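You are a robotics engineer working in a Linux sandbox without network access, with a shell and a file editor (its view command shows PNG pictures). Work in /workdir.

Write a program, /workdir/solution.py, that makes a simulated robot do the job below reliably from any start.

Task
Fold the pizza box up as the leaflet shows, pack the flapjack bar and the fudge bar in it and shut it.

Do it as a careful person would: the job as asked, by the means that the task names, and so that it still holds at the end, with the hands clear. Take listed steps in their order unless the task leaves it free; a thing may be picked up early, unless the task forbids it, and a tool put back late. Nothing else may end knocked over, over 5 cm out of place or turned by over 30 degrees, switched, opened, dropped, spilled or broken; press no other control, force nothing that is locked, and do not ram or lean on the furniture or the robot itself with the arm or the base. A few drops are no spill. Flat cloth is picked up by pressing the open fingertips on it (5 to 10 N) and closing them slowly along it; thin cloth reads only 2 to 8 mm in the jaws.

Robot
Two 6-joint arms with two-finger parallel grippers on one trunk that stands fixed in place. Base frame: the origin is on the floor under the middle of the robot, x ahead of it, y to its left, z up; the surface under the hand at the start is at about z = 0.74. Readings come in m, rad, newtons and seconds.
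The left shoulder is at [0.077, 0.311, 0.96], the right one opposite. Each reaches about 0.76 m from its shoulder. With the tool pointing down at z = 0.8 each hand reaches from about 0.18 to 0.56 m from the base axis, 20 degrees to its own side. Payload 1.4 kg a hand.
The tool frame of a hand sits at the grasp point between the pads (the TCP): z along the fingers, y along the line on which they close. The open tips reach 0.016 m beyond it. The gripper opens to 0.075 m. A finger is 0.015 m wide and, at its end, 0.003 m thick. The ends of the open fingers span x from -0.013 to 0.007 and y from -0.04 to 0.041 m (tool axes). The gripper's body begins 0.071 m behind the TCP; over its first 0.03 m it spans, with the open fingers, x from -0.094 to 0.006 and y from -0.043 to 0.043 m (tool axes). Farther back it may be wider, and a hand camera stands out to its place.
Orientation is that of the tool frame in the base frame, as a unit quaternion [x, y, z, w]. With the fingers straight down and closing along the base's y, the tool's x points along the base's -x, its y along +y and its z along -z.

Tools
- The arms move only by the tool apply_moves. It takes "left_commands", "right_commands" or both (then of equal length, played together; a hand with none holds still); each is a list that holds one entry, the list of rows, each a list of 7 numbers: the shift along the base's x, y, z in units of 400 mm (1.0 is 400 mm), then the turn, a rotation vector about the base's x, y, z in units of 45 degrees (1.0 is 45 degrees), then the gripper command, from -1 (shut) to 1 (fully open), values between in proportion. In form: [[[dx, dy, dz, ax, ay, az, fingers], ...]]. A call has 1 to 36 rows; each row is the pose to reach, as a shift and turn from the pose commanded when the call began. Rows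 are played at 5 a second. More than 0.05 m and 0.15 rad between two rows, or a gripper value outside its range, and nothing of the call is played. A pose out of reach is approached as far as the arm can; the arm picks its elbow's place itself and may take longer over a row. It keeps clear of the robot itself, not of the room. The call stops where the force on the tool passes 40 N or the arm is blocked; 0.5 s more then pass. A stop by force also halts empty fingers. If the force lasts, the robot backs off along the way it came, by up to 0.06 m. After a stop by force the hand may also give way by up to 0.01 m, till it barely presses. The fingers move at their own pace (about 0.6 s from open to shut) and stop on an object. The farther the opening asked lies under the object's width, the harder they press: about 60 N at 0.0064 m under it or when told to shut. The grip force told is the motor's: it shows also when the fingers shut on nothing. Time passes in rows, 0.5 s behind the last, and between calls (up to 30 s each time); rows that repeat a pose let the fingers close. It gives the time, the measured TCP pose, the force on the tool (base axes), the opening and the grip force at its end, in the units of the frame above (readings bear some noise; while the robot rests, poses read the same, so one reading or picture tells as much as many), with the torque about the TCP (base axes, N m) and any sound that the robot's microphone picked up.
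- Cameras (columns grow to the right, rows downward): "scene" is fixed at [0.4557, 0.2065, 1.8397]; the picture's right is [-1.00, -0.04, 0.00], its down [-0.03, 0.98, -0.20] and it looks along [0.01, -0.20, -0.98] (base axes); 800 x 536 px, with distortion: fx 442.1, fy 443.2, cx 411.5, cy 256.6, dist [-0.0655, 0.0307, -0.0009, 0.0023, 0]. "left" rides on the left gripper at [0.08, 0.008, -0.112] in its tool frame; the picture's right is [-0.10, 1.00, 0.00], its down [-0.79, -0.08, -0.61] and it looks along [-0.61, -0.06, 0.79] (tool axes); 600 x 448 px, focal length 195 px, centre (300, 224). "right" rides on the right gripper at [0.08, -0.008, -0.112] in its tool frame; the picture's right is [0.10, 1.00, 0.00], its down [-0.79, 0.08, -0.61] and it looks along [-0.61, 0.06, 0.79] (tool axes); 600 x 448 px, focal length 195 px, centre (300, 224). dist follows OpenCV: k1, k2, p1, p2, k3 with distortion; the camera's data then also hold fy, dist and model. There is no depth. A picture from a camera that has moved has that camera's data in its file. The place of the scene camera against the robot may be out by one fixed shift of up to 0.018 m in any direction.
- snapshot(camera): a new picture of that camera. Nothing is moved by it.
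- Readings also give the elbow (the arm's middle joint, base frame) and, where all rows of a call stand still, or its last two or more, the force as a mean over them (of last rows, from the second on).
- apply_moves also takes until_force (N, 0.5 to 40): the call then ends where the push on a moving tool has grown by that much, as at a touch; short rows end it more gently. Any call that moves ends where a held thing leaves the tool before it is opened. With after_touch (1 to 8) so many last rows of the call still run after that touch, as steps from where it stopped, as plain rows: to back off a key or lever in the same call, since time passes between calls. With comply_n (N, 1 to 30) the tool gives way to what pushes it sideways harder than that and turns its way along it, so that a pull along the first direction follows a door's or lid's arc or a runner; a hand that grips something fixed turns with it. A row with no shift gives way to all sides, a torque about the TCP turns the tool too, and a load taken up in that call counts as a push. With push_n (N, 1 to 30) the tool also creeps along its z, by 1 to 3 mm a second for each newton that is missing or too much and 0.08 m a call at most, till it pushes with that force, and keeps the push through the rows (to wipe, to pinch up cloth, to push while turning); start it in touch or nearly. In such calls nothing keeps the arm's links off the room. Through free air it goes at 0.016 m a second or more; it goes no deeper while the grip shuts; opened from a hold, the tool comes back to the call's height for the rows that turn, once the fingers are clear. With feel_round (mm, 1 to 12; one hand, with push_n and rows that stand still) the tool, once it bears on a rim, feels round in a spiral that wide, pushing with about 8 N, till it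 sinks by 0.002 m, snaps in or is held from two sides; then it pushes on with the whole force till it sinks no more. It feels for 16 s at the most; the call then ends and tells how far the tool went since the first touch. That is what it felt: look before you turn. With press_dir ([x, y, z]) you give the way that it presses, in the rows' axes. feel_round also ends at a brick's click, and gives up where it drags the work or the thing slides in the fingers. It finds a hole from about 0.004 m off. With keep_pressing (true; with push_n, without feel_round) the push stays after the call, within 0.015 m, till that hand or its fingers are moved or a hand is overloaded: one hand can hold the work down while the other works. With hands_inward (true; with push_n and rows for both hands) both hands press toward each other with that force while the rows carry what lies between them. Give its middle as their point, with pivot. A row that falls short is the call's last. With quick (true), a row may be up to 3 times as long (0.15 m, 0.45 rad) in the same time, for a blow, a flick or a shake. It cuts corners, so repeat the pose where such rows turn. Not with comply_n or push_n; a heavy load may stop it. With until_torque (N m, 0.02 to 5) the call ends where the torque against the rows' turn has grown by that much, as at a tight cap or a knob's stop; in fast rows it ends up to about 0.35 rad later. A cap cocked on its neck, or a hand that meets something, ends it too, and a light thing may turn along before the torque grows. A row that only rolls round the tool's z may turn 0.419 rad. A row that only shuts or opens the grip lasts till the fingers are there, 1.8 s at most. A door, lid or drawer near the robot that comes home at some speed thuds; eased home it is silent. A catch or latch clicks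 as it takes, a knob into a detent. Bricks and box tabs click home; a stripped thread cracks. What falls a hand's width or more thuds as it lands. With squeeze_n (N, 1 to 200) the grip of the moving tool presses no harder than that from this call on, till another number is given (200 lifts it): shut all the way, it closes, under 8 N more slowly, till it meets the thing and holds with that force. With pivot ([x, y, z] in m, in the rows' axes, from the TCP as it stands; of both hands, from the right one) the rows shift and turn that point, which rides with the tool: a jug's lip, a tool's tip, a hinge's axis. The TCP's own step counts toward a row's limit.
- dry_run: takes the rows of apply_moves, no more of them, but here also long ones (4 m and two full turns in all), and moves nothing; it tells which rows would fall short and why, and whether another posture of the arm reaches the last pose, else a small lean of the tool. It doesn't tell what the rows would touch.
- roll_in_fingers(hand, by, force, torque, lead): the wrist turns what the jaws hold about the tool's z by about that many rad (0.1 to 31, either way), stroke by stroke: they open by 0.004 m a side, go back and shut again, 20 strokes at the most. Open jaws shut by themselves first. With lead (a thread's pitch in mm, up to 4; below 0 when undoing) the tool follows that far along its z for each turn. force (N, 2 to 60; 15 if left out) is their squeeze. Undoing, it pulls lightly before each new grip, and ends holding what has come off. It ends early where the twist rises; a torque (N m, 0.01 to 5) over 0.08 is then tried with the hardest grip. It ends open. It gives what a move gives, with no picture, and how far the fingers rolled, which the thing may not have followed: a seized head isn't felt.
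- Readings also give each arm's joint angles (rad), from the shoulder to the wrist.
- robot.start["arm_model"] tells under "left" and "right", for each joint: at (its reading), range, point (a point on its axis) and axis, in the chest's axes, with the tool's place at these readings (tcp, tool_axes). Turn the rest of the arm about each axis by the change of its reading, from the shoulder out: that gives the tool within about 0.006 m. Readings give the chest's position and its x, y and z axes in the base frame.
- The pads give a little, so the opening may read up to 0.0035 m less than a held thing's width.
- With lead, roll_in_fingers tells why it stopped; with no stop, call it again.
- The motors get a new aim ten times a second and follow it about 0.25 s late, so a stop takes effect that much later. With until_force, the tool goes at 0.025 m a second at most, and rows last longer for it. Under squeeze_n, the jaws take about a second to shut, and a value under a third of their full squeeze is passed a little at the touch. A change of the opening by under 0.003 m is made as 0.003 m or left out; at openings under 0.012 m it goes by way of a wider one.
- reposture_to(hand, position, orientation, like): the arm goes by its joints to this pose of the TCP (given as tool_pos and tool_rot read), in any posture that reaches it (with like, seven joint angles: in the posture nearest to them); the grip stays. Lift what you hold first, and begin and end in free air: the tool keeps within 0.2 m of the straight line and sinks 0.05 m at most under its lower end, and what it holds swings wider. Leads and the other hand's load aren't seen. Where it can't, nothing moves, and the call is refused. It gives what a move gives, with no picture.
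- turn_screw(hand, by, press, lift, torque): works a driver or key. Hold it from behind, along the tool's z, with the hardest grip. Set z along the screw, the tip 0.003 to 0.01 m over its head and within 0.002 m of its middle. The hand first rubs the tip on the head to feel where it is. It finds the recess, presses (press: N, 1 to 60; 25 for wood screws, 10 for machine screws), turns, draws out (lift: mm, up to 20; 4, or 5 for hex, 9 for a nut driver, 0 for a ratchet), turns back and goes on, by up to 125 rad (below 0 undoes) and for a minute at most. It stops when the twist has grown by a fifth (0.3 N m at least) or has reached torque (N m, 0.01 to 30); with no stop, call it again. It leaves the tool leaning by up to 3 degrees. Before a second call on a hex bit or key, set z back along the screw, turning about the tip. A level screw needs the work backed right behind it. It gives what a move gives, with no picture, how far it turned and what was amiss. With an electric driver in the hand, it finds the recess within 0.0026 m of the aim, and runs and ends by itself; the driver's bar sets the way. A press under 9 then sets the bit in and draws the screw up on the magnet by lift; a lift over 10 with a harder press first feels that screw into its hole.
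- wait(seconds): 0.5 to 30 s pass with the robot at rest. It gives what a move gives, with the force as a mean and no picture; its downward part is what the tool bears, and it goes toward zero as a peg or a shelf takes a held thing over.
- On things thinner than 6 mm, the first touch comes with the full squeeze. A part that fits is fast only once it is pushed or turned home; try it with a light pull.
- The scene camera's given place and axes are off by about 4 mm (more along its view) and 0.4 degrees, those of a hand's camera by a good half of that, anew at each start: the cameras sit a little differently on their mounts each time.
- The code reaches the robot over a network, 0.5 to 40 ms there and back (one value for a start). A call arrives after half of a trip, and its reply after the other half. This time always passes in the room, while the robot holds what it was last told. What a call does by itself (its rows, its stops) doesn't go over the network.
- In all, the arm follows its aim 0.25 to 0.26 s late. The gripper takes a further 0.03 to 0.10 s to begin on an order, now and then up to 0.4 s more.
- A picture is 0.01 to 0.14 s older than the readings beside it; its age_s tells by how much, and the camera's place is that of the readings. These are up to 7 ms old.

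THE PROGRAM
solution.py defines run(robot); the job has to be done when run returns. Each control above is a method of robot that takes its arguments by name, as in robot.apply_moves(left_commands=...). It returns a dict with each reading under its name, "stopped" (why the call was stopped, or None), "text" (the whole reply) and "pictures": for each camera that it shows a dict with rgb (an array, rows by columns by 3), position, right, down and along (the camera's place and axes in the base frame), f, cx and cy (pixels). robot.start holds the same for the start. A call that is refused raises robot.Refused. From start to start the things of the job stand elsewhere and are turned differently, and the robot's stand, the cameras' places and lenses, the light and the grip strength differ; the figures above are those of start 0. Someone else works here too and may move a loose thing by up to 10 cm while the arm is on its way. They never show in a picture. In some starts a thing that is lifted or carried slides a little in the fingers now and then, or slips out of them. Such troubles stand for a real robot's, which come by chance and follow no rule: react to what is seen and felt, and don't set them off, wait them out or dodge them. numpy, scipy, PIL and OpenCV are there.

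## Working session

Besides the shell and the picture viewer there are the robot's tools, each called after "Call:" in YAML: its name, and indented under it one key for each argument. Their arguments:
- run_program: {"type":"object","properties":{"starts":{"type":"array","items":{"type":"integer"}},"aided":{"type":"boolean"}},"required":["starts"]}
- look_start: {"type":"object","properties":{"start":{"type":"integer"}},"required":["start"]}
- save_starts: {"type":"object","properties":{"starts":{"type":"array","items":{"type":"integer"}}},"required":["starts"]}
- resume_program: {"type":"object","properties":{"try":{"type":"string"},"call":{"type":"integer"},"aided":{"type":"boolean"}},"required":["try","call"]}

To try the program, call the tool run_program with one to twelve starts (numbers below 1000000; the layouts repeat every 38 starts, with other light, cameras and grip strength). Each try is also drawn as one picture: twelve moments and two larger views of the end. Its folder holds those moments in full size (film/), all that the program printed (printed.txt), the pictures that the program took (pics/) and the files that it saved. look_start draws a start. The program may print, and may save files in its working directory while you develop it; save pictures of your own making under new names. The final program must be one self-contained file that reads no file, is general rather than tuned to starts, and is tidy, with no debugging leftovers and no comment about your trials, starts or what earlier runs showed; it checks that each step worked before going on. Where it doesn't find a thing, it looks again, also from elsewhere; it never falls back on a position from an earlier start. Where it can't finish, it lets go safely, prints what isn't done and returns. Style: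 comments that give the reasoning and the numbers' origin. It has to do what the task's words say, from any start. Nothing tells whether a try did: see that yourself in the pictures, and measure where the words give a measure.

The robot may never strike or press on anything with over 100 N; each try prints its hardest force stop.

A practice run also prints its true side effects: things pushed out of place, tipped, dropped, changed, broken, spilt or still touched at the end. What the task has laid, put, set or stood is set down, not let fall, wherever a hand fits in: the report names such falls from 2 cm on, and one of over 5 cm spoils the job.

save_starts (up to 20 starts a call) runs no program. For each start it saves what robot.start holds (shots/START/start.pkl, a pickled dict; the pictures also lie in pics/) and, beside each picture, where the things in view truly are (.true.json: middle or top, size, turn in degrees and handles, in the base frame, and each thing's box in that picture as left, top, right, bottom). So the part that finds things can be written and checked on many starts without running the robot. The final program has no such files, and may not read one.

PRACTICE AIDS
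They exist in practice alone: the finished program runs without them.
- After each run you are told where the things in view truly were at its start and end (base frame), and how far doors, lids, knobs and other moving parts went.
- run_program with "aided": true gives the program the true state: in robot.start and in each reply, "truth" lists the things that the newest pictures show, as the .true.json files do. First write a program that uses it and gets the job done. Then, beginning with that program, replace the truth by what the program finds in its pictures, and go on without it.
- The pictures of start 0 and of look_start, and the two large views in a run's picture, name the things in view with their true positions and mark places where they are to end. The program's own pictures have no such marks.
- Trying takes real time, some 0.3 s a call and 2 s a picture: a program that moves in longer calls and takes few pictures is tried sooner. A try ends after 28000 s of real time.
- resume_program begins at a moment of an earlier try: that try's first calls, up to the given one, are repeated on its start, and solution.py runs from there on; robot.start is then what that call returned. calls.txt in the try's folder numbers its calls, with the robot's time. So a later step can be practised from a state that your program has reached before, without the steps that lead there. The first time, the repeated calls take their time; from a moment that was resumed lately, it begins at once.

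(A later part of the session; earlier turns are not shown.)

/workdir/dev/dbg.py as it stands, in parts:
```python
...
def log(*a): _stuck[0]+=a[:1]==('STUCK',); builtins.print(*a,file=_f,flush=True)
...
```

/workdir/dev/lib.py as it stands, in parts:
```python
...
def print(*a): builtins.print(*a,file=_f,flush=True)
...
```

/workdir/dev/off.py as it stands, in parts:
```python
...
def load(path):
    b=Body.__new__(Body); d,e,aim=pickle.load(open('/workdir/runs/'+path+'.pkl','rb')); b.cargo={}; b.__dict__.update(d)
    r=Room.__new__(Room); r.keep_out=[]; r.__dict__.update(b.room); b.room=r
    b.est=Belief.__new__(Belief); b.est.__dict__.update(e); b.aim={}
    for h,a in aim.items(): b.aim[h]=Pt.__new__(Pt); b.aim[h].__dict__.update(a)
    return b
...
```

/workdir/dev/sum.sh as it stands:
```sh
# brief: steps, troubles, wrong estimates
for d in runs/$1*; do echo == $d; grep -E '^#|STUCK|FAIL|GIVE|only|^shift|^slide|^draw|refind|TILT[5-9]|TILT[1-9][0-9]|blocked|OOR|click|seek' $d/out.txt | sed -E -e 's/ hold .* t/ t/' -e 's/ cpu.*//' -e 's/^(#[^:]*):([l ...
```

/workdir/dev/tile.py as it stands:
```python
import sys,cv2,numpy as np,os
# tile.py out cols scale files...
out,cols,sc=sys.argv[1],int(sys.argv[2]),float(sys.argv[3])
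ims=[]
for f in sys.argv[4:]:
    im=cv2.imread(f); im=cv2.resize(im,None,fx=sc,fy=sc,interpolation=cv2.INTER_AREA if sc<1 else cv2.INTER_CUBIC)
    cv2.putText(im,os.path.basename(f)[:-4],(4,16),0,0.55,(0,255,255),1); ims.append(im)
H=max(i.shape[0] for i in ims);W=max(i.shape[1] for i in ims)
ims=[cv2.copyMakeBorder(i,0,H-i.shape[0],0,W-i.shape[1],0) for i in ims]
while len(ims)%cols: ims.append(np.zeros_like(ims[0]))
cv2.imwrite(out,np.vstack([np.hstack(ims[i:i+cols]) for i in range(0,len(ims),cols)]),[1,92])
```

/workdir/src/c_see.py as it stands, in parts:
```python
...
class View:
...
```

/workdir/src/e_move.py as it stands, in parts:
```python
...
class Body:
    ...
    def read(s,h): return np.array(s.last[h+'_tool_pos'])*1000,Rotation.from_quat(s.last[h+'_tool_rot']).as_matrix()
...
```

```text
truly, at the start (base frame, m): pizza box middle [0.505, -0.211, 0.741], turned 168.0 degrees; flapjack bar middle [0.442, 0.086, 0.748], turned -58.0 degrees; pizza box inside top [0.505, -0.213, 0.743], turned 168.0 degrees; fudge bar middle [0.543, 0.187, 0.748], turned -178.0 degrees; pizza box right lid wing middle [0.357, -0.421, 0.741], turned to 0.0 degrees (shut 90.0, open 0.0); pizza box lid flap middle [0.436, -0.544, 0.741], turned to 0.0 degrees (shut 90.0, open 0.0); pizza box lid middle [0.458, -0.438, 0.741], turned to 0.0 degrees (shut 90.0, open 0.0); pizza box right back ear middle [0.371, -0.304, 0.741], turned to 0.0 degrees (shut 90.0, open 0.0); pizza box back wall middle [0.481, -0.327, 0.741], turned to -0.0 degrees (shut 90.0, open 0.0); pizza box left lid wing middle [0.558, -0.462, 0.741], turned to 0.0 degrees (shut 90.0, open 0.0); pizza box right side middle [0.394, -0.189, 0.741], turned to 0.0 degrees (shut 90.0, open 0.0)
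truly, at the end (base frame, m): pizza box middle [0.458, 0.001, 0.741], turned 178.0 degrees; flapjack bar middle [0.456, -0.036, 0.751], turned -1.0 degrees; pizza box inside top [0.458, 0.0, 0.743], turned 178.0 degrees; fudge bar middle [0.465, 0.033, 0.751], turned 178.0 degrees; pizza box right back ear middle [0.398, -0.085, 0.768], turned to 89.6 degrees (shut 90.0, open 0.0); pizza box wall top middle [0.461, 0.09, 0.795], turned to 79.8 degrees (shut 90.0, open 0.0); pizza box back wall middle [0.456, -0.091, 0.768], turned to 88.0 degrees (shut 90.0, open 0.0); pizza box front wall middle [0.461, 0.093, 0.768], turned to 89.6 degrees (shut 90.0, open 0.0); pizza box inner wall middle [0.461, 0.086, 0.77], turned to 99.3 degrees (shut 90.0, open 0.0); pizza box lid flap middle [0.461, 0.082, 0.766], turned to 85.7 degrees (shut 90.0, open 0.0); pizza box right side middle [0.372, 0.004, 0.768], turned to 89.6 degrees (shut 90.0, open 0.0); pizza box right lid wing middle [0.376, 0.0, 0.77], turned to 88.1 degrees (shut 90.0, open 0.0)
truly, parts that move: pizza box right lid wing turns from 90 (shut) to 0 (open) degrees: 0 at the start, 0 to 156.3 on the way, 88.1 at the end; pizza box lid flap turns from 90 (shut) to 0 (open) degrees: 0 at the start, 0 to 115.2 on the way, 85.7 at the end; pizza box lid turns from 90 (shut) to 0 (open) degrees: 0 at the start, -4.8 to 94.3 on the way, 94.2 at the end; pizza box right back ear turns from 90 (shut) to 0 (open) degrees: 0 at the start, -19.9 to 166.5 on the way, 89.6 at the end; pizza box back wall turns from 90 (shut) to 0 (open) degrees: -0 at the start, -0.3 to 90.5 on the way, 88 at the end; pizza box left lid wing turns from 90 (shut) to 0 (open) degrees: 0 at the start, 0 to 151.9 on the way, 90 at the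 end; pizza box right side turns from 90 (shut) to 0 (open) degrees: 0 at the start, 0 to 143.5 on the way, 89.6 at the end; pizza box left back ear turns from 90 (shut) to 0 (open) degrees: 0 at the start, -11.8 to 162.5 on the way, 90.6 at the end
The box is folded, packed and shut.

start 74: the program ran to its end; ended at 1661 s after 699 calls; force stops 5, the hardest at 40 N; side effects: none; picture: runs/099_start74/film.png
truly, at the start (base frame, m): pizza box middle [0.255, -0.121, 0.741], turned 132.0 degrees; flapjack bar middle [0.485, 0.116, 0.748], turned -30.0 degrees; pizza box inside top [0.254, -0.122, 0.743], turned 132.0 degrees; fudge bar middle [0.537, -0.071, 0.748], turned 82.0 degrees; pizza box left side middle [0.331, -0.205, 0.741], turned to 0.0 degrees (shut 90.0, open 0.0); pizza box left back ear middle [0.244, -0.284, 0.741], turned to 0.0 degrees (shut 90.0, open 0.0); pizza box back wall middle [0.167, -0.201, 0.741], turned to -0.0 degrees (shut 90.0, open 0.0); pizza box left front ear middle [0.418, -0.126, 0.741], turned to -0.0 degrees (shut 90.0, open 0.0); pizza box front wall middle [0.342, -0.042, 0.741], turned to -0.0 degrees (shut 90.0, open 0.0); pizza box right side middle [0.179, -0.038, 0.741], turned to 0.0 degrees (shut 90.0, open 0.0); pizza box wall top middle [0.364, -0.021, 0.741], turned to -0.0 degrees (shut 90.0, open 0.0); pizza box left lid wing middle [0.151, -0.355, 0.741], turned to 0.0 degrees (shut 90.0, open 0.0); pizza box lid middle [0.084, -0.277, 0.741], turned to 0.0 degrees (shut 90.0, open 0.0); pizza box inner wall middle [0.386, -0.002, 0.741], turned to -0.0 degrees (shut 90.0, open 0.0); leaflet middle [0.52, -0.393, 0.873], turned -145.0 degrees; pizza box right front ear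 middle [0.265, 0.041, 0.741], turned to -0.0 degrees (shut 90.0, open 0.0)
truly, at the end (base frame, m): pizza box middle [0.521, 0.106, 0.751], turned 174.0 degrees; flapjack bar middle [0.525, 0.203, 0.748], turned -5.0 degrees; pizza box inside top [0.521, 0.105, 0.752], turned 174.0 degrees; fudge bar middle [0.663, 0.26, 0.748], turned 135.0 degrees; leaflet middle [0.544, -0.414, 0.873], turned -139.0 degrees; pizza box lid flap middle [0.489, -0.211, 0.817], turned to 52.1 degrees (shut 90.0, open 0.0); pizza box right lid wing middle [0.417, -0.109, 0.797], turned to 89.1 degrees (shut 90.0, open 0.0); pizza box wall top middle [0.53, 0.188, 0.814], turned to 75.7 degrees (shut 90.0, open 0.0); pizza box right side middle [0.434, 0.112, 0.778], turned to 88.9 degrees (shut 90.0, open 0.0); pizza box front wall middle [0.53, 0.194, 0.787], turned to 89.7 degrees (shut 90.0, open 0.0); pizza box inner wall middle [0.53, 0.187, 0.788], turned to 103.3 degrees (shut 90.0, open 0.0); pizza box lid middle [0.498, -0.119, 0.776], turned to -2.0 degrees (shut 90.0, open 0.0)
truly, parts that move: pizza box left side turns from 90 (shut) to 0 (open) degrees: 0 at the start, 0 to 140.4 on the way, 88.8 at the end; pizza box left back ear turns from 90 (shut) to 0 (open) degrees: 0 at the start, -11.9 to 168.7 on the way, 90.7 at the end; pizza box back wall turns from 90 (shut) to 0 (open) degrees: -0 at the start, -0.6 to 83.4 on the way, 21.7 at the end; pizza box left front ear turns from 90 (shut) to 0 (open) degrees: -0 at the start, -12 to 147.1 on the way, 89.6 at the end; pizza box front wall turns from 90 (shut) to 0 (open) degrees: -0 at the start, -0.1 to 93.1 on the way, 89.7 at the end; pizza box right side turns from 90 (shut) to 0 (open) degrees: 0 at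 the start, 0 to 140.2 on the way, 88.9 at the end; pizza box wall top turns from 90 (shut) to 0 (open) degrees: -0 at the start, -0 to 82.4 on the way, 75.7 at the end; pizza box left lid wing turns from 90 (shut) to 0 (open) degrees: 0 at the start, 0 to 149.8 on the way, 87 at the end
Not done: "pack the flapjack" and the steps after it.

start 75: the program ran to its end; ended at 1484 s after 664 calls; force stops 0; side effects: none; picture: runs/099_start75/film.png
truly, at the start (base frame, m): pizza box middle [0.47, -0.183, 0.741], turned 143.0 degrees; flapjack bar middle [0.44, 0.118, 0.748], turned -70.0 degrees; pizza box inside top [0.469, -0.184, 0.743], turned 143.0 degrees; fudge bar middle [0.584, 0.145, 0.748], turned 30.0 degrees; pizza box right back ear middle [0.309, -0.208, 0.741], turned to 0.0 degrees (shut 90.0, open 0.0); pizza box right side middle [0.379, -0.114, 0.741], turned to 0.0 degrees (shut 90.0, open 0.0); pizza box back wall middle [0.398, -0.277, 0.741], turned to -0.0 degrees (shut 90.0, open 0.0); pizza box right lid wing middle [0.246, -0.308, 0.741], turned to 0.0 degrees (shut 90.0, open 0.0); pizza box lid middle [0.33, -0.367, 0.741], turned to 0.0 degrees (shut 90.0, open 0.0); pizza box right front ear middle [0.45, -0.021, 0.741], turned to -0.0 degrees (shut 90.0, open 0.0); pizza box left back ear middle [0.489, -0.345, 0.741], turned to 0.0 degrees (shut 90.0, open 0.0); pizza box front wall middle [0.541, -0.088, 0.741], turned to -0.0 degrees (shut 90.0, open 0.0); pizza box left side middle [0.56, -0.251, 0.741], turned to -0.0 degrees (shut 90.0, open 0.0); pizza box left lid wing middle [0.41, -0.432, 0.741], turned to 0.0 degrees (shut 90.0, open 0.0); pizza box wall top middle [0.559, -0.065, 0.741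], turned to -0.0 degrees (shut 90.0, open 0.0); pizza box lid flap middle [0.265, -0.454, 0.741], turned to 0.0 degrees (shut 90.0, open 0.0)
truly, at the end (base frame, m): pizza box middle [0.451, -0.012, 0.741], turned 180.0 degrees; flapjack bar middle [0.451, -0.048, 0.751], turned 0.0 degrees; pizza box inside top [0.451, -0.013, 0.743], turned 180.0 degrees; fudge bar middle [0.45, 0.019, 0.751], turned -1.0 degrees; pizza box right back ear middle [0.394, -0.1, 0.768], turned to 89.6 degrees (shut 90.0, open 0.0); pizza box back wall middle [0.451, -0.104, 0.768], turned to 89.6 degrees (shut 90.0, open 0.0); pizza box wall top middle [0.452, 0.077, 0.795], turned to 78.8 degrees (shut 90.0, open 0.0); pizza box front wall middle [0.452, 0.08, 0.768], turned to 89.6 degrees (shut 90.0, open 0.0); pizza box inner wall middle [0.452, 0.073, 0.77], turned to 100.2 degrees (shut 90.0, open 0.0); pizza box lid flap middle [0.452, 0.069, 0.766], turned to 87.5 degrees (shut 90.0, open 0.0); pizza box right lid wing middle [0.369, -0.014, 0.77], turned to 90.1 degrees (shut 90.0, open 0.0); pizza box right side middle [0.365, -0.012, 0.768], turned to 89.5 degrees (shut 90.0, open 0.0); pizza box lid middle [0.451, -0.017, 0.791], turned to 92.6 degrees (shut 90.0, open 0.0)
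truly, parts that move: pizza box right back ear turns from 90 (shut) to 0 (open) degrees: 0 at the start, -13 to 163.6 on the way, 89.6 at the end; pizza box right side turns from 90 (shut) to 0 (open) degrees: 0 at the start, 0 to 140.9 on the way, 89.5 at the end; pizza box back wall turns from 90 (shut) to 0 (open) degrees: -0 at the start, -0.6 to 90.5 on the way, 89.6 at the end; pizza box right lid wing turns from 90 (shut) to 0 (open) degrees: 0 at the start, 0 to 153.1 on the way, 90.1 at the end; pizza box lid turns from 90 (shut) to 0 (open) degrees: 0 at the start, -3.4 to 92.6 on the way, 92.6 at the end; pizza box right front ear turns from 90 (shut) to 0 (open) degrees: -0 at the start, -13 to 157.7 on the way, 89.6 at the end; pizza box left back ear turns from 90 (shut) to 0 (open) degrees: 0 at the start, -14.9 to 161.8 on the way, 91 at the end; pizza box front wall turns from 90 (shut) to 0 (open) degrees: -0 at the start, -0.1 to 90.7 on the way, 89.6 at the end
The box is folded, packed and shut.
```

```bash
cd /workdir && sh dev/sum.sh 099_start65 110; sh dev/sum.sh 099_start72 110; sh dev/sum.sh 099_start74 110
```

```text
== runs/099_start65
#clear away the fudge 0 t32;draw 6 left 7,-29,115,0,51,-32,-110;seek fudge 0.71 632,216,112 ;#clear away the fudge 0 t59;#clear away the flapjack 0 t62;seek flapjack 0.67 688,288,24 ;#clear away the flapjack 0 t90;#pinch side+ 13r t90;#pinch side- 13r t164;#crease side+ 15l t206; v18l FAIL 0.49/94 ~ ;STUCK the box is not as expected;refind 0.73 392,-68,57 {};#crease side+ 15l t243;#crease side- 15r t269; v24l FAIL 0.42/88 ~ ;STUCK the box is not as expected;refind 0.78 396,-68,58 {};#crease side- 15r t309; v27l FAIL 0.37/101 ~ ;STUCK the box is not as expected;refind 0.79 396,-68,57 {};crease side- only 15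;shift 394,-66,57 -> 410,-65,75;#crease side- 14r t351; v32l FAIL 0.45/119 ~ ;STUCK the box is not as expected;refind 0.93 408,-64,74 {};turn bear+ only 2;#turn bear+ 2r t382; v35l FAIL 0.29/102 ~ ;STUCK the box is not as expected;refind 0.93 408,-64,75 {};turn bear+ only 0;shift 407,-63,75 -> 425,-95,82;#turn bear+ 8r t477; v40l FAIL 0.39/98 ~ ;STUCK the box is not as expected;refind 0.95 424,-92,83 {};#turn bear+ 7r t508;STUCK the box is not as expected;refind 0.95 424,-92,83 {};GIVE UP turn bear+;
Not done: "turn bear+" and the steps after it.
== runs/099_start72
#clear away the flapjack 0 t32;#clear away the flapjack 0 t63;#clear away the fudge 0 t67;#clear away the fudge 0 t89;seek fudge 0.62 712,-96,40 ;#clear away the fudge 0 t121;pinch side- only -2;slide 267,-170,61 -> 320,-155,61 12 right -66,-1,-17,7,20;#pinch side- 13r t134;pinch side+ only -16;shift 297,-156,63 -> 410,-80,68;#pinch side+ 11r t188;#crease side+ 12l t233;#crease side- 12r t263; v23r FAIL 0.39/74 ~side-=87 ;STUCK the box is not as expected;refind 0.94 412,-92,67 {'side-': (np.float64(68.55773781936348), 105), 'fear-': (np.float64(-5.99615865049378);turn bear+ only -0;shift 411,-88,67 -> 455,-35,68;turn bear+ only 4;#turn bear+ 4r t371;#turn bear- 8r t438;#turn fear+ 12l t469;#turn fear- 6l t516;#lift inner 7l t574;#true side+ 11r t663;#true side- 13r t694;#true side- 13r t718;roll the front only -7;shift 461,-42,68 -> 380,-65,75;#roll the front 7l t782;4x OOR right other arm;STUCK an arm cannot follow its way;10x OOR right other arm;roll the front only 5;shift 362,-30,75 -> 365,-80,75;#roll the front 7l t902;click, click;lift the flap only -4;shift 362,-78,75 -> 395,40,82;#lift the flap 10r t996;#fold the back 11r t1021;#lay the lid back 14r t1072;pinch wing+ only -10;shift 391,37,82 -> 545,55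,45;#pinch wing+ 11r t1112;#pinch wing- 13r t1170;#crease wing+ 11l t1216;#crease wing- 14r t1243;pinch flap only -3;shift 536,55,46 -> 440,-5,82;#pinch flap 9r t1294;#true bear- 9r t1316;#raise the lid 6r t1353;#pack the flapjack 0 t1396;#pack the fudge 0 t1428;seek fudge 0.63 720,-100,40 ;#pack the fudge 0 t1460;seek fudge 0.61 780,-92,40 ;#pack the fudge 0 t1486;draw -15 right 5,-18,71,7,61,-2,-112;seek fudge 0.61 780,-92,40 ;#pack the fudge 0 t1519;STUCK no hand can take the fudge bar to the box;#pack the fudge 0 t1519;STUCK no hand can take the fudge bar to the box;GIVE UP pack the fudge;
Not done: "pack the fudge" and the steps after it.
== runs/099_start74
#clear away the flapjack 0 t39;#clear away the flapjack 0 t63;#clear away the flapjack 0 t89;#clear away the fudge 0 t94;seek fudge 0.60 656,260,138 ;#clear away the fudge 0 t126;pinch side- only -7;slide 253,-117,42 -> 320,-110,42 12 right -65,0,-20,17,-53;#pinch side- 8r t140;pinch side+ only -10;shift 284,-108,43 -> 410,-50,60;#pinch side+ 12r t201;#crease side+ 15l t240;#crease side+ 14l t265;#crease side- 15r t281;turn bear+ only -2;shift 421,-66,58 -> 440,-20,38;#crease side+ 15l t370;#turn bear+ 5r t403;#turn bear- 9r t456;#turn fear+ 12l t489;turn fear- only -6;shift 436,-21,37 -> 395,-20,52;turn fear- only 4;shift 395,-17,52 -> 380,-35,68;#turn fear- 10l t620;#lift inner 12l t663;#lift inner 11l t754;#true side+ 11r t811;#true side- 14r t832;#true side- 14r t858;roll the front only 2;shift 420,-58,70 -> 425,-95,45;#roll the front 8l t900;click, click;lift the flap only -14;shift 423,-91,47 -> 440,85,75;#lift the flap 3r t1008;#fold the back 9r t1038;#lay the lid back 14r t1077;pinch wing+ only 0;shift 441,79,74 -> 470,100,68;#pinch wing+ 8r t1112;#pinch wing- 11r t1190;#pinch wing- 13r t1280;#crease wing+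 7l t1300;#crease wing- 10r t1332;#pinch flap 9r t1362;#raise the lid 6r t1402;#pack the flapjack 0 t1440;draw -2 left 7,-30,60,0,15,-18,107;seek flapjack 0.58 532,184,174 ;#pack the flapjack 0 t1476;seek flapjack 0.38 524,192,174 ;seek flapjack 0.38 524,192,-6 ;seek flapjack 0.09 528,180,6 ;2x seek flapjack 0.00 -100,-800,184 ;STUCK the flapjack bar was not found;#pack the flapjack 0 t1535;#pack the flapjack 0 t1556;seek flapjack 0.36 528,200,-6 ;seek flapjack 0.35 528,200,-6 ;seek flapjack 0.04 528,188,26 ;seek flapjack 0.20 532,200,174 ;seek flapjack 0.00 -100,-800,184 ;STUCK the flapjack bar was not found;#pack the flapjack 0 t1605;seek flapjack 0.37 524,204,-6 ;seek flapjack 0.36 524,204,-6 ;seek flapjack 0.02 536,164,64 ;2x seek flapjack 0.00 -100,-800,184 ;STUCK the flapjack bar was not found;GIVE UP pack the flapjack;
Not done: "pack the flapjack" and the steps after it.
```

View /workdir/runs/099_start65/film.png

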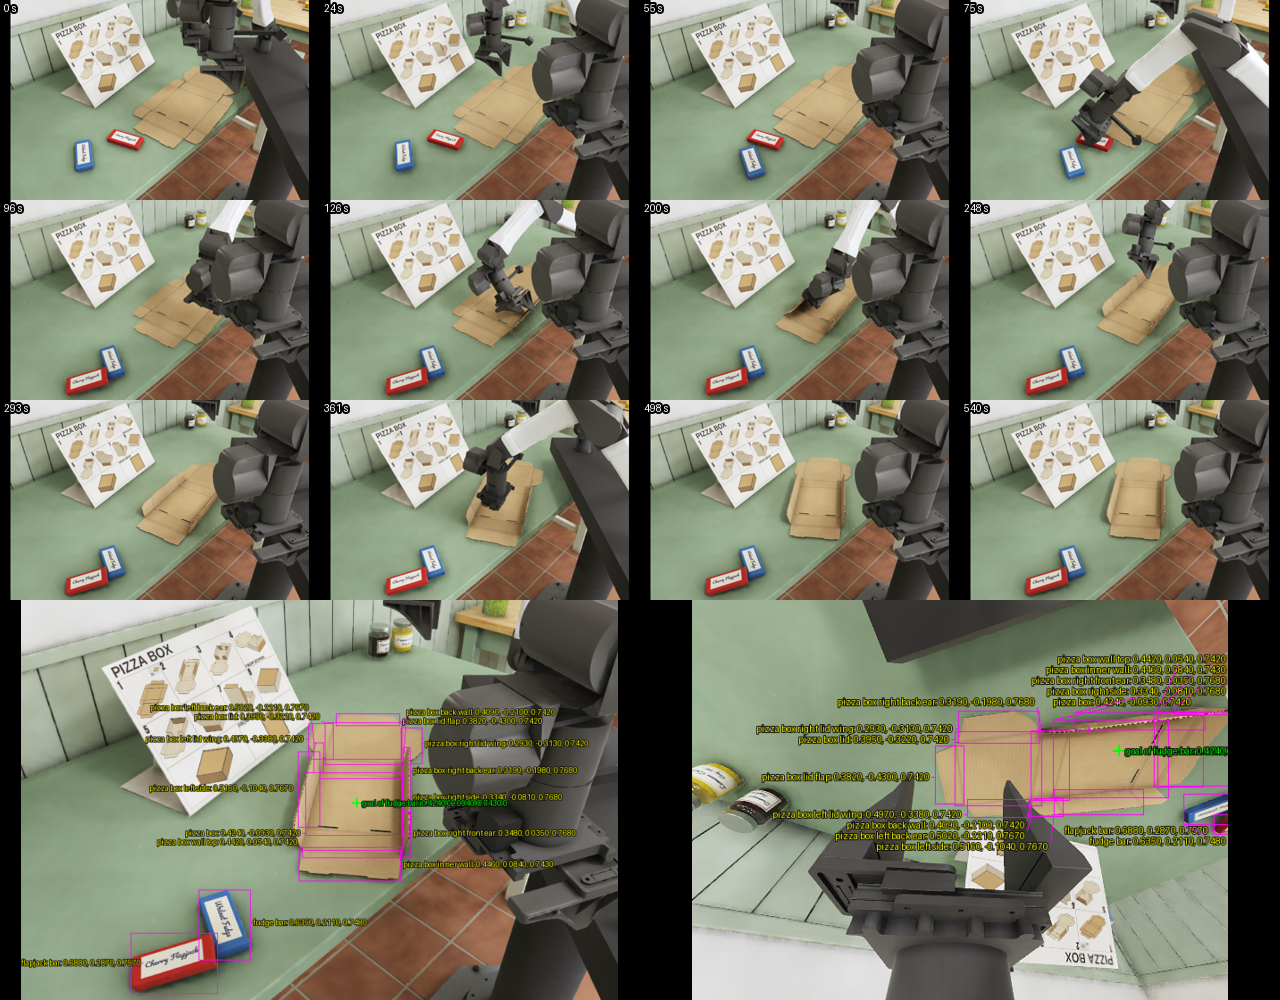

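```bash
cd /workdir && head -70 runs/099_start65/out.txt | cut -c1-170; ls runs/099_start65 | head -80 | tr '\n' ' '; python3 dev/tile.py view/a.jpg 3 0.8 runs/099_start65/v018_left.jpg runs/099_start65/v024_left.jpg runs/099_start65/v027_left.jpg runs/099_start65/v032_left.jpg runs/099_start65/v035_left.jpg runs/099_start65/v040_left.jpg
```

```text
survey 1 blan 0.75 400,-72,56 leaf 1.58 637,-238,-31 flap 0.67 600,116,158 fudg 0.69 720,180,108
  v1s none 0.95/170 ~B400,-66,55 
  v2l none 0.41/76 ~ 
  v3l none 0.34/62 ~ 
  v4r none 0.89/204 ~B397,-53,55 
  v5r none 0.92/148 ~ 
edge -44,172
@1 31.5
#clear away the fudge 0  t32 cpu6
clear -inf None 716,196,108 0/-47
tow -inf
draw 6 left 7,-29,115,0,51,-32,-110
bar 0.60 716,180,104 716,196,108 
    on l 437,-162,3 e 0,-2,4 F -6,9,5 w0/39 | 
    dragged l 402,-58,9 e 4,-6,10 F 1,-5,-1 w0/38 | 
seek fudge 0.71 632,216,112 
  v6r  0.86/223 ~ 
@2 59.1
#clear away the fudge 0  t59 cpu10
@3 62.0
#clear away the flapjack 0  t62 cpu11
clear 3 left 600,132,156 59/3 698,294,197 0 -1,8,-38,0
bar 0.51 580,120,162 600,132,156 
    down l 242,-48,16 e 0,-1,4 F 0,1,3 w75/0 | 
    grip l 241,-48,16 e 0,-2,4 F 0,3,3 w48/3 | 
lack 2
    set l 448,-46,20 e 1,-5,11 F 0,1,3 w47/7 | 
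bar 0.39 10,-2,179 
seek flapjack 0.67 688,288,24 
@4 89.7
#clear away the flapjack 0  t90 cpu15
@5 89.7
#pinch side+ 13:r,1,5,0  t90 cpu17
  v7r  0.84/122 ~ 
    catch r 0,116,-8 e -5,5,-6 F 3,3,26 w58/13 | 
    d6 50,43,57 r 2,77,-11 e -4,-3,-7 F 5,1,17 w41/0 | 
  v8r  0.88/100 ~side+=15 
  v9r  0.91/157 ~ 
    d17 70,40,59 r 0,72,-8 e -5,2,-4 F 1,4,17 w48/4 | 
  v10r  0.89/134 ~side+=29 
    d22 145,46,15 r -6,78,3 e -11,12,8 F 3,4,18 w41/9 | 
  v11r  0.93/130 ~side+=47 B407,-70,54 
    d32 145,46,21 r -8,60,-9 e -13,5,-5 F 1,4,15 w12/3 | 
  v12r  0.94/161 ~side+=78 B405,-75,54 
@6 163.8
#pinch side- 13:r,-1,0,0  t164 cpu19
  v13r  0.89/129 ~ 
    catch r 0,-107,-10 e -1,2,-8 F 1,-2,21 w59/14 | 
   !! row 11 (right hand): the held thing left the tool|o 
    d7 50,43,57 r -1,-89,27 e 0,0,0 F 0,-1,1 w36/0 | 
  v14r  0.89/81 ~side-=14 
    d17 70,40,59 r -1,-70,-12 e -1,0,-8 F 1,-2,24 w46/16 | 
  v15r  0.95/129 ~side-=31 B396,-71,55 
   !! row 33 (right hand): the held thing left the tool|o 
    d22 145,46,16 r 5,-65,-10 e 4,-1,-6 F 0,-3,22 w8/0 | 
  v16r  0.95/151 ~side-=75 
@7 206.1
#crease side+ 15:l,-1,49,0,-13 hold -61,-40,0,21,10,4 t206 cpu22
  v17r  0.84/132 ~ 
    hold r -61,-35,-3 e 4,7,-6 F -1,1,23 w0/44 | 
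  v18l FAIL 0.49/94 ~ 
STUCK the box is not as expected
refind 0.73 392,-68,57 {}
  v19r none 0.87/245 ~B393,-65,57 
  v20r none 0.90/155 ~ 
@8 243.2
#crease side+ 15:l,-1,34,0,-12 hold -74,-32,0,18,14,6 t243 cpu27
  v21r  0.82/149 ~ 
    hold r -75,-31,-3 e 2,2,-6 F 0,0,23 w0/39 | 
  v22l  0.56/104 ~B396,-77,59 
calls.txt ck_1.pkl ck_10.pkl ck_11.pkl ck_12.pkl ck_13.pkl ck_14.pkl ck_15.pkl ck_16.pkl ck_2.pkl ck_3.pkl ck_4.pkl ck_5.pkl ck_6.pkl ck_7.pkl ck_8.pkl ck_9.pkl film film.png out.txt pics printed.txt solution.py v001.pkl v001_scene.jpg v002.pkl v002_left.jpg v003.pkl v003_left.jpg v004.pkl v004_right.jpg v005.pkl v005_right.jpg v006.pkl v006_right.jpg v007.pkl v007_right.jpg v008.pkl v008_right.jpg v009.pkl v009_right.jpg v010.pkl v010_right.jpg v011.pkl v011_right.jpg v012.pkl v012_right.jpg v013.pkl v013_right.jpg v014.pkl v014_right.jpg v015.pkl v015_right.jpg v016.pkl v016_right.jpg v017.pkl v017_right.jpg v018.pkl v018_left.jpg v019.pkl v019_right.jpg v020.pkl v020_right.jpg v021.pkl v021_right.jpg v022.pkl v022_left.jpg v023.pkl v023_left.jpg v024.pkl v024_left.jpg v025.pkl v025_right.jpg v026.pkl v026_right.jpg v027.pkl v027_left.jpg v028.pkl v028_right.jpg v029.pkl 
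```

View /workdir/view/a.jpg

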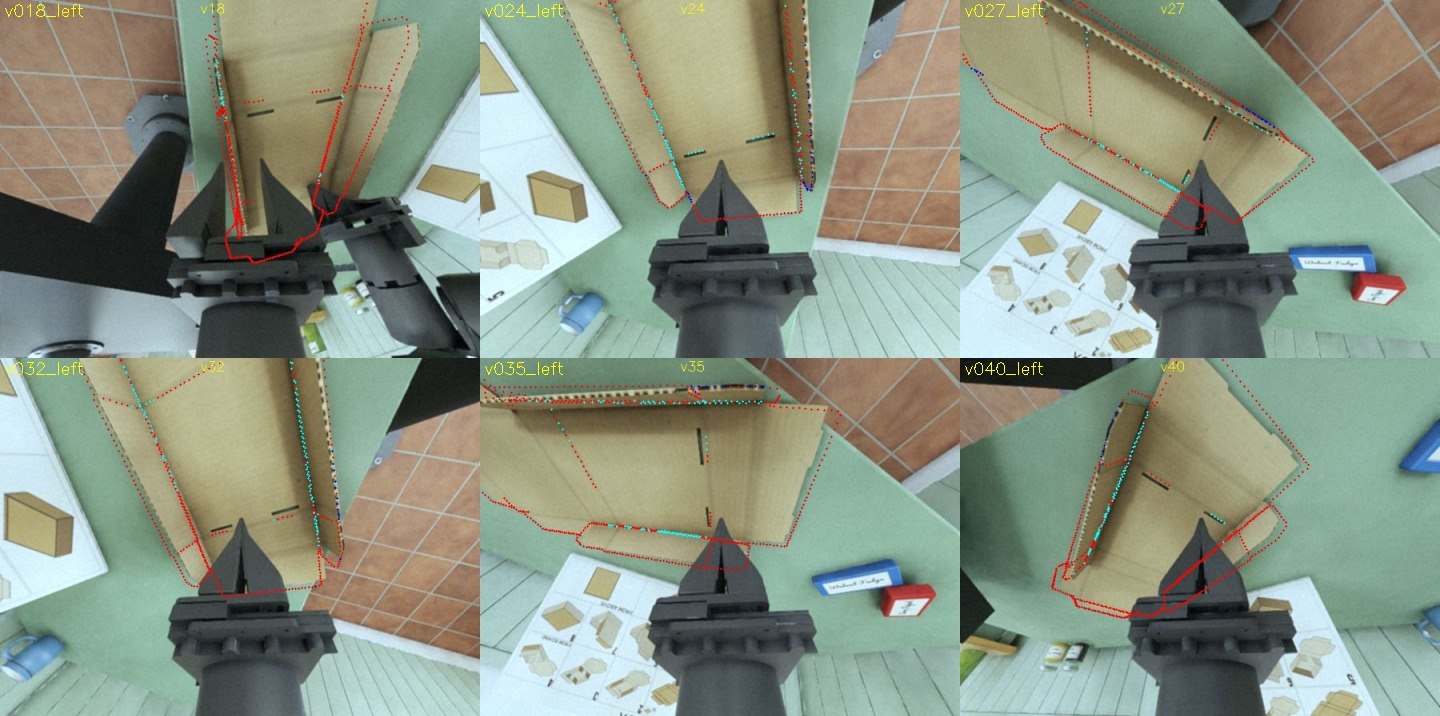

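```bash
cd /workdir && cat dev/off.py; sed -n '/^class View/,/def hide/p' src/c_see.py; ls shots | wc -l; ls shots/0 shots/0/pics 2>/dev/null; ls runs/099_start65/pics | head -5; ls runs | wc -l; du -sh runs; df -h /workdir | tail -1; cat dev/ed.py; cat dev/mk.sh
```

```text
import pickle,glob,json,sys,time
exec(''.join(open(f).read() for f in sorted(glob.glob('/workdir/src/[a-y]_*.py'))))
np.set_printoptions(suppress=True,linewidth=200,precision=1)
I=lambda v:','.join('%.0f'%x for x in np.ravel(v))
log=lambda *a:None
LAY=pickle.load(open('/workdir/dev/layouts.pkl','rb')); LAY[14]['edge']=(0,175); LAY[29]['edge']=(-45,172); LAY[34]['edge']=(-45,122); LAY[27]['edge']=(-45,125)
class R0: pass
def body(k):
    r=R0(); r.start=pickle.load(open(f'/workdir/shots/{k}/start.pkl','rb')); b=Body(r); L=LAY[k]; b.room=Room(L['edge'],L['leaf'],dict(L['bars']))
    b.est.x[:2]=L['box'][:2]; b.est.x[5]=np.radians(L['box'][2]); b.aim={h:rest_pose(h) for h in HANDS}; return b
def fmt(r): return '%.0f:'%r[0]+','.join(x[0] if isinstance(x,str) else I(x) for x in r[1])
def at(place,ang={}): return State([*place[:2],TABLE],rot(Z,place[2]),ang)
def load(path):
    b=Body.__new__(Body); d,e,aim=pickle.load(open('/workdir/runs/'+path+'.pkl','rb')); b.cargo={}; b.__dict__.update(d)
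    r=Room.__new__(Room); r.keep_out=[]; r.__dict__.update(b.room); b.room=r
    b.est=Belief.__new__(Belief); b.est.__dict__.update(e); b.aim={}
    for h,a in aim.items(): b.aim[h]=Pt.__new__(Pt); b.aim[h].__dict__.update(a)
    return b
def why(b,h,pt,card,touch=None,other=None,bar=None):
    "what limits a pose"
    q=inverse(h,pt.tcp,pt.R); P=arm_balls(h,q,pt.w); q=b.est.joints(h,pt.tcp,pt.R); m=150*(np.minimum(q-Q_LOW,Q_HIGH-q)-[0.05,0.05,0,0.1,0.15,0.1])
    out={'j%d'%(m.argmin()+1):m.min(),'elbow':150*(2.45-q[2]),'reach':2*(502-stretch(q))}
    gaps=card.gaps(P)-CARD_MARGIN; table=P[:,2]-TABLE-RADII-10*~SOFT
    if touch is not None:
        for n in touch: gaps[NAMES.index(n),SOFT]=np.inf
        table[DEPTH<25]=np.inf
    i,j=np.unravel_index(gaps.argmin(),gaps.shape); out['%s@%d'%(NAMES[i],DEPTH[j])]=gaps.min(); out['table@%d'%DEPTH[table.argmin()]]=table.min()
    solid=(beyond(P,b.room.solids(bar))-RADII[:,None]).min(0)-[14,20,6,6][:len(b.room.solids(bar))]; out[['chest','leaf','bar','bar'][solid.argmin()]]=solid.min()
    if other is not None: out['other']=min(apart(P,other)-6,apart(arm_balls(h,q+pressing(h,q,pt),pt.w),other)-10)
    if np.linalg.norm(pt.f)>5: out['lag']=500*(MOST_LAG-abs(pressing(h,q,pt)[1]))
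    return ' '.join('%s:%.0f'%(k,v) for k,v in sorted(out.items(),key=lambda f:f[1])[:2])
class View:
    def __init__(s,pic,name,tool):
        s.pic,s.name,s.tool=pic,name,tool; p,s.R=cam_of(pic); s.p=p*1000; s.room=None; s.count=s.miss=s.share=s.score=0
        im=cv2.GaussianBlur(pic['rgb'].astype(np.float32),(0,0),0.7)+4
        a=np.log(im[...,0]/im[...,1]); b=np.log(im[...,1]/im[...,2])
        s.hue,s.sat,s.val=np.degrees(np.arctan2(a,b)),np.hypot(a,b),im.max(-1)
        s.lum=np.log(im[...,:2].mean(-1)+6); d=s.hue-HUE
        s.card=(ramp(d,-34,-10)*ramp(-d,-27,-13)*ramp(s.sat,0.14,0.28)*ramp(s.val,45,80)).astype(np.float32)
        s.grey=(1-ramp(s.sat,0.12,0.2)*ramp(s.val,45,75)).astype(np.float32)
    def hide(s,centres,radii):
37
shots/0:
pics
start.pkl

shots/0/pics:
000_left.json
000_left.png
000_left.true.json
000_right.json
000_right.png
000_right.true.json
000_scene.json
000_scene.png
000_scene.true.json
000_left.json
000_left.png
000_right.json
000_right.png
000_scene.json
195
11G	runs
/dev/vda        252G   13G   69G  16% /
def sub(path,old_start,old_end,new):
    s=open(path).read(); i=s.index(old_start); j=s.index(old_end,i) if old_end else len(s)
    open(path,'w').write(s[:i]+new+s[j:])
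def rp(path,*pairs):
    s=open(path).read()
    for a,b in pairs:
        assert a in s,a
        s=s.replace(a,b)
    open(path,'w').write(s)
A,B,C,T,D,R,M,W,F,G,H,I,J=('/workdir/src/%s.py'%n for n in'a_base b_box c_see c_tour d_est d_room e_move e_watch f_fold g_place h_lid i_bars j_job'.split())
cd /workdir; cat src/[a-y]_*.py dev/dbg.py dev/e.py > solution.py; python3 -c "import ast;ast.parse(open('solution.py').read())"
```

```bash
cd /workdir && cat > dev/c1.py <<'E'
import glob,re,cv2,numpy as np,pickle,collections
seen={}
for d in sorted(glob.glob('runs/*_start*')):
    k=int(d.split('start')[1]); n=len(glob.glob(d+'/pics/*.png'))
    if n>seen.get(k,(0,))[0]: seen[k]=(n,d)
def chroma(f):
    im=cv2.GaussianBlur(cv2.imread(f)[...,::-1].astype(np.float32),(0,0),0.7)+4
    return np.log(im[...,0]/im[...,1]),np.log(im[...,1]/im[...,2]),im.max(-1)
def mode(a,b,m,c,r):
    for _ in range(6):
        w=m&(np.hypot(a-c[0],b-c[1])<r)
        if w.sum()<300: return np.nan,np.nan,0
        c=a[w].mean(),b[w].mean(); r=max(r*0.75,0.06)
    return *c,w.mean()
out=[]
for k,(n,d) in sorted(seen.items()):
    if n<15: continue
    row=[]
    for cam in('scene','left','right'):
        v=[]
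        for f in sorted(glob.glob(d+'/pics/*_%s.png'%cam))[:12:2]:
            a,b,val=(x[::2,::2] for x in chroma(f)); m=val>70
            t=mode(a,b,m,(-0.2,0.17),0.16); c=mode(a,b,m,(t[0]+0.34,t[1]+0.22),0.12)
            g=mode(a,b,(val<90)&(val>35),(0,0),0.2)
            v.append([t[0],t[1],c[0],c[1],g[0],g[1]])
        v=np.array(v); row.append((np.nanmedian(v,0),np.nanstd(v,0))); out.append((k,cam,*row[-1]))
pickle.dump(out,open('dev/c1.pkl','wb'))
np.set_printoptions(precision=3,suppress=True,linewidth=200)
M=np.array([o[2] for o in out]); S=np.array([o[3] for o in out])
print(len(out),'mean',np.nanmean(M,0),'sd',np.nanstd(M,0),'within',np.nanmedian(S,0)); print('min',np.nanmin(M,0),'max',np.nanmax(M,0))
print('card-table',np.nanmean(M[:,2:4]-M[:,:2],0),np.nanstd(M[:,2:4]-M[:,:2],0),'card-grey',np.nanmean(M[:,2:4]-M[:,4:],0),np.nanstd(M[:,2:4]-M[:,4:],0))
hue=np.degrees(np.arctan2(M[:,2],M[:,3]))
for i in list(np.argsort(hue)[:8])+list(np.argsort(-np.nan_to_num(hue))[:5]): print(out[i][:2],M[i],S[i],'hue %.0f sat %.2f'%(hue[i],np.hypot(*M[i,2:4])))
E
python3 dev/c1.py 2>&1 | grep -v Warn
```

```text
  v=np.array(v); row.append((np.nanmedian(v,0),np.nanstd(v,0))); out.append((k,cam,*row[-1]))
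  var = nanvar(a, axis=axis, dtype=dtype, out=out, ddof=ddof,
213 mean [-0.099  0.238  0.195  0.373  0.076  0.105] sd [0.033 0.041 0.045 0.042 0.041 0.043] within [0.019 0.024 0.018 0.018 0.005 0.018]
min [-0.235  0.099  0.069  0.254 -0.107 -0.031] max [-0.02   0.333  0.442  0.478  0.186  0.229]
card-table [0.294 0.136] [0.032 0.029] card-grey [0.123 0.27 ] [0.034 0.043]
(65, 'left') [-0.235  0.126  0.069  0.268 -0.107  0.003] [0.045 0.056 0.072 0.071 0.033 0.033] hue 14 sat 0.28
(71, 'scene') [-0.165  0.258  0.111  0.371  0.01   0.085] [0.001 0.004 0.003 0.003 0.001 0.   ] hue 17 sat 0.39
(23, 'scene') [-0.175  0.21   0.1    0.324  0.009  0.043] [0.003 0.005 0.009 0.009 0.001 0.004] hue 17 sat 0.34
(54, 'left') [-0.157  0.199  0.095  0.296 -0.014  0.102] [0.022 0.028 0.081 0.04  0.009 0.032] hue 18 sat 0.31
(16, 'right') [-0.152  0.21   0.106  0.331  0.016  0.082] [0.034 0.039 0.02  0.022 0.009 0.009] hue 18 sat 0.35
(49, 'scene') [-0.155  0.203  0.108  0.323  0.011  0.048] [0.    0.001 0.    0.001 0.001 0.001] hue 18 sat 0.34
(19, 'right') [-0.12   0.099  0.103  0.3   -0.039  0.025] [0.04  0.049 0.081 0.02  0.004 0.011] hue 19 sat 0.32
(19, 'scene') [-0.173  0.17   0.097  0.282 -0.031  0.052] [0. 0. 0. 0. 0. 0.] hue 19 sat 0.30
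(63, 'scene') [-0.054  0.13   0.333  0.254  0.053  0.067] [0.001 0.002 0.001 0.    0.    0.002] hue 53 sat 0.42
(72, 'left') [-0.029  0.235  0.442  0.34   0.116  0.196] [0.043 0.045 0.    0.    0.008 0.028] hue 52 sat 0.56
(25, 'left') [-0.068  0.162  0.314  0.311  0.067  0.183] [0.02  0.021 0.079 0.038 0.011 0.051] hue 45 sat 0.44
(22, 'left') [-0.048  0.24   0.334  0.366  0.118  0.119] [0.028 0.055 0.098 0.04  0.01  0.033] hue 42 sat 0.50
(6, 'left') [-0.063  0.166  0.273  0.311  0.063  0.229] [0.015 0.028 0.063 0.07  0.007 0.028] hue 41 sat 0.41
```

```bash
cd /workdir && cat > dev/c2.py <<'E'
exec(open('dev/off.py').read())
def loadv(path):
    name,pic,tool,pri,T=pickle.load(open('runs/'+path+'.pkl','rb'))
    pic=dict(pic); pic['rgb']=cv2.imdecode(pic['rgb'],1); grey=cv2.imdecode(pic.pop('grey'),0)/np.float32(255); edge=pic.pop('edge')
    return name,pic,tool,pri,T,grey,edge
if __name__=='__main__':
  ims=[]
  for n in sys.argv[1:]:
    name,pic,tool,pri,T,grey,edge=loadv(n); v=View(pic,name,tool)
    ims.append(np.vstack([pic['rgb'][...,::-1],cv2.cvtColor((v.card*255).astype(np.uint8),8),cv2.cvtColor((v.grey*255).astype(np.uint8),8)]))
    for x,y in((200,100),(230,60),(150,130),(60,20),(100,100),(360,60),(300,380),(60,250)): print(n[-4:],x,y,pic['rgb'][y,x],'%.0f %.2f'%(v.hue[y,x],v.sat[y,x]))
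  cv2.imwrite('view/a.jpg',cv2.resize(np.hstack(ims),None,fx=0.6,fy=0.6))
E
python3 dev/c2.py 099_start65/v024 099_start65/v027 099_start65/v035 | head -8
```

```text
v024 200 100 [147 143 107] 8 0.27
v024 230 60 [185 185 143] 1 0.25
v024 150 130 [140 180 155] -59 0.28
v024 60 20 [139 180 156] -61 0.28
v024 100 100 [135 172 150] -59 0.27
v024 360 60 [115  99  68] 21 0.37
v024 300 380 [50 58 62] -110 0.13
v024 60 250 [217 244 252] -105 0.12
```

View /workdir/view/a.jpg

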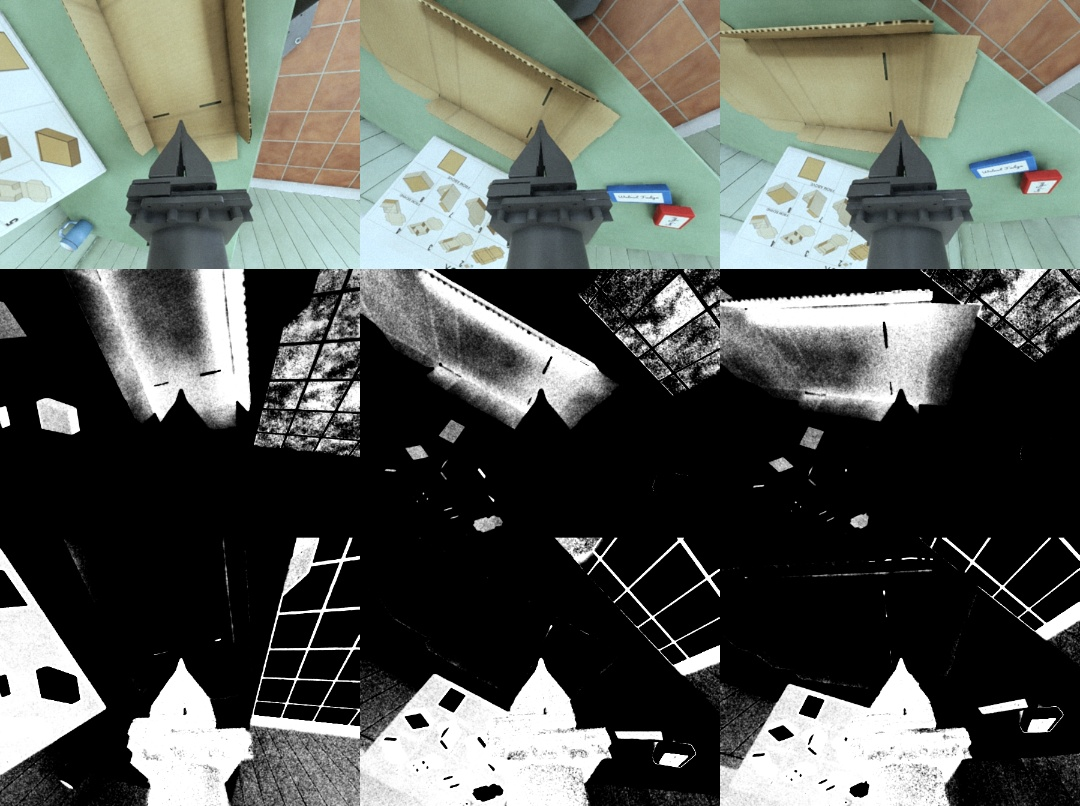

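```bash
cd /workdir && cat > dev/c3.py <<'E'
import glob,re,cv2,numpy as np,pickle,collections,time
seen={}
for d in sorted(glob.glob('runs/*_start*')):
    k=int(d.split('start')[1]); n=len(glob.glob(d+'/pics/*.png'))
    if n>seen.get(k,(0,))[0]: seen[k]=(n,d)
TINTS=np.array([(-0.10,0.24),(0.18,0.37),(0.07,0.11)])
def cast(rgb):
    im=cv2.GaussianBlur(rgb.astype(np.float32),(0,0),1.5)[::2,::2]+4
    L=np.log(im[(im.max(-1)>35)&(im.max(-1)<245)])
    H=np.histogram2d(L[:,0]-L[:,1],L[:,1]-L[:,2],160,[(-0.8,0.8)]*2)[0]
    H=np.sqrt(cv2.GaussianBlur(H,(0,0),2.5))
    score=sum(H[i-25:i+26,j-25:j+26] for i,j in np.round(TINTS*100+80).astype(int))
    return (np.array(np.unravel_index(score.argmax(),score.shape))-24.5)/100
if __name__=='__main__':
  out=[]
  for k,(n,d) in sorted(seen.items()):
    if n<15: continue
    for cam in('scene','left','right'):
        fs=sorted(glob.glob(d+'/pics/*_%s.png'%cam)); fs=fs[:3]+fs[3::max(len(fs)//6,1)]
        v=np.array([cast(cv2.imread(f)[...,::-1]) for f in fs]); out.append((k,cam,v))
  pickle.dump(out,open('dev/c3.pkl','wb'))
  np.set_printoptions(precision=3,suppress=True,linewidth=200)
  for cam in('scene','left','right'):
    V=[o[2] for o in out if o[1]==cam]; med=np.array([np.median(v,0) for v in V]); dev=np.vstack([v-m for v,m in zip(V,med)]); first=np.array([v[0] for v in V])-med
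    print(cam,'mean',med.mean(0),'sd',med.std(0),'within',dev.std(0),'max',abs(dev).max(0),'n>.06',(abs(dev).max(1)>0.06).sum(),len(dev),'first',first.mean(0),first.std(0),abs(first).max(0))
  for k,cam,v in out:
    if abs(np.median(v,0)).max()>0.1 or abs(v-np.median(v,0)).max()>0.09: print(k,cam,' '.join('%.0f,%.0f'%tuple(x*100) for x in v))
E
time python3 dev/c3.py
```

```text
scene mean [-0.003 -0.01 ] sd [0.039 0.036] within [0.003 0.005] max [0.04 0.05] n>.06 0 402 first [-0.    -0.003] [0.002 0.006] [0.01 0.02]
left mean [ 0.004 -0.005] sd [0.035 0.039] within [0.015 0.025] max [0.09 0.13] n>.06 22 657 first [ 0.004 -0.03 ] [0.03  0.034] [0.09 0.13]
right mean [0.001 0.004] sd [0.032 0.035] within [0.009 0.014] max [0.07 0.08] n>.06 5 672 first [-0.004 -0.009] [0.005 0.008] [0.01  0.025]
0 left 6,-8 -2,2 0,6 0,4 -0,4 0,8 -0,4 -0,4 0,4
2 left 8,-10 -0,2 -0,4 0,2 0,2 0,4 2,4 2,6 2,6
15 left 14,-6 6,2 4,4 4,2 8,10 6,12 6,4 6,4 8,12
22 left 10,-10 4,0 6,6 4,0 4,2 4,4 4,2 6,6 4,2 6,8
23 left 8,-10 2,0 2,4 2,2 2,2 2,2 2,4 2,6 2,2
47 left 8,-14 -2,-6 -2,-4 -0,-4 0,-0 -0,-4 -0,-2 0,0 0,2
56 left 0,4 2,4 2,6 2,4 -4,-6 4,8 2,6 2,8 2,6
57 left 6,-14 -4,-4 -4,-0 -8,-6 -4,-2 -4,-6 -4,-6 -2,0 -4,-2
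63 left 8,-16 -2,-6 0,-2 0,-4 0,-2 0,-4 2,-0 2,-2 -0,-4
65 left -16,-12 -18,-14 -16,-12 -16,-12 -16,-12 -18,-14 -16,-10 -16,-12 -16,-12 -16,-12
67 scene -8,-10 -8,-10 -8,-10 -8,-10 -8,-10 -8,-10 -8,-10 -8,-10
real	0m37.987s
user	0m35.751s
sys	0m1.211s
```

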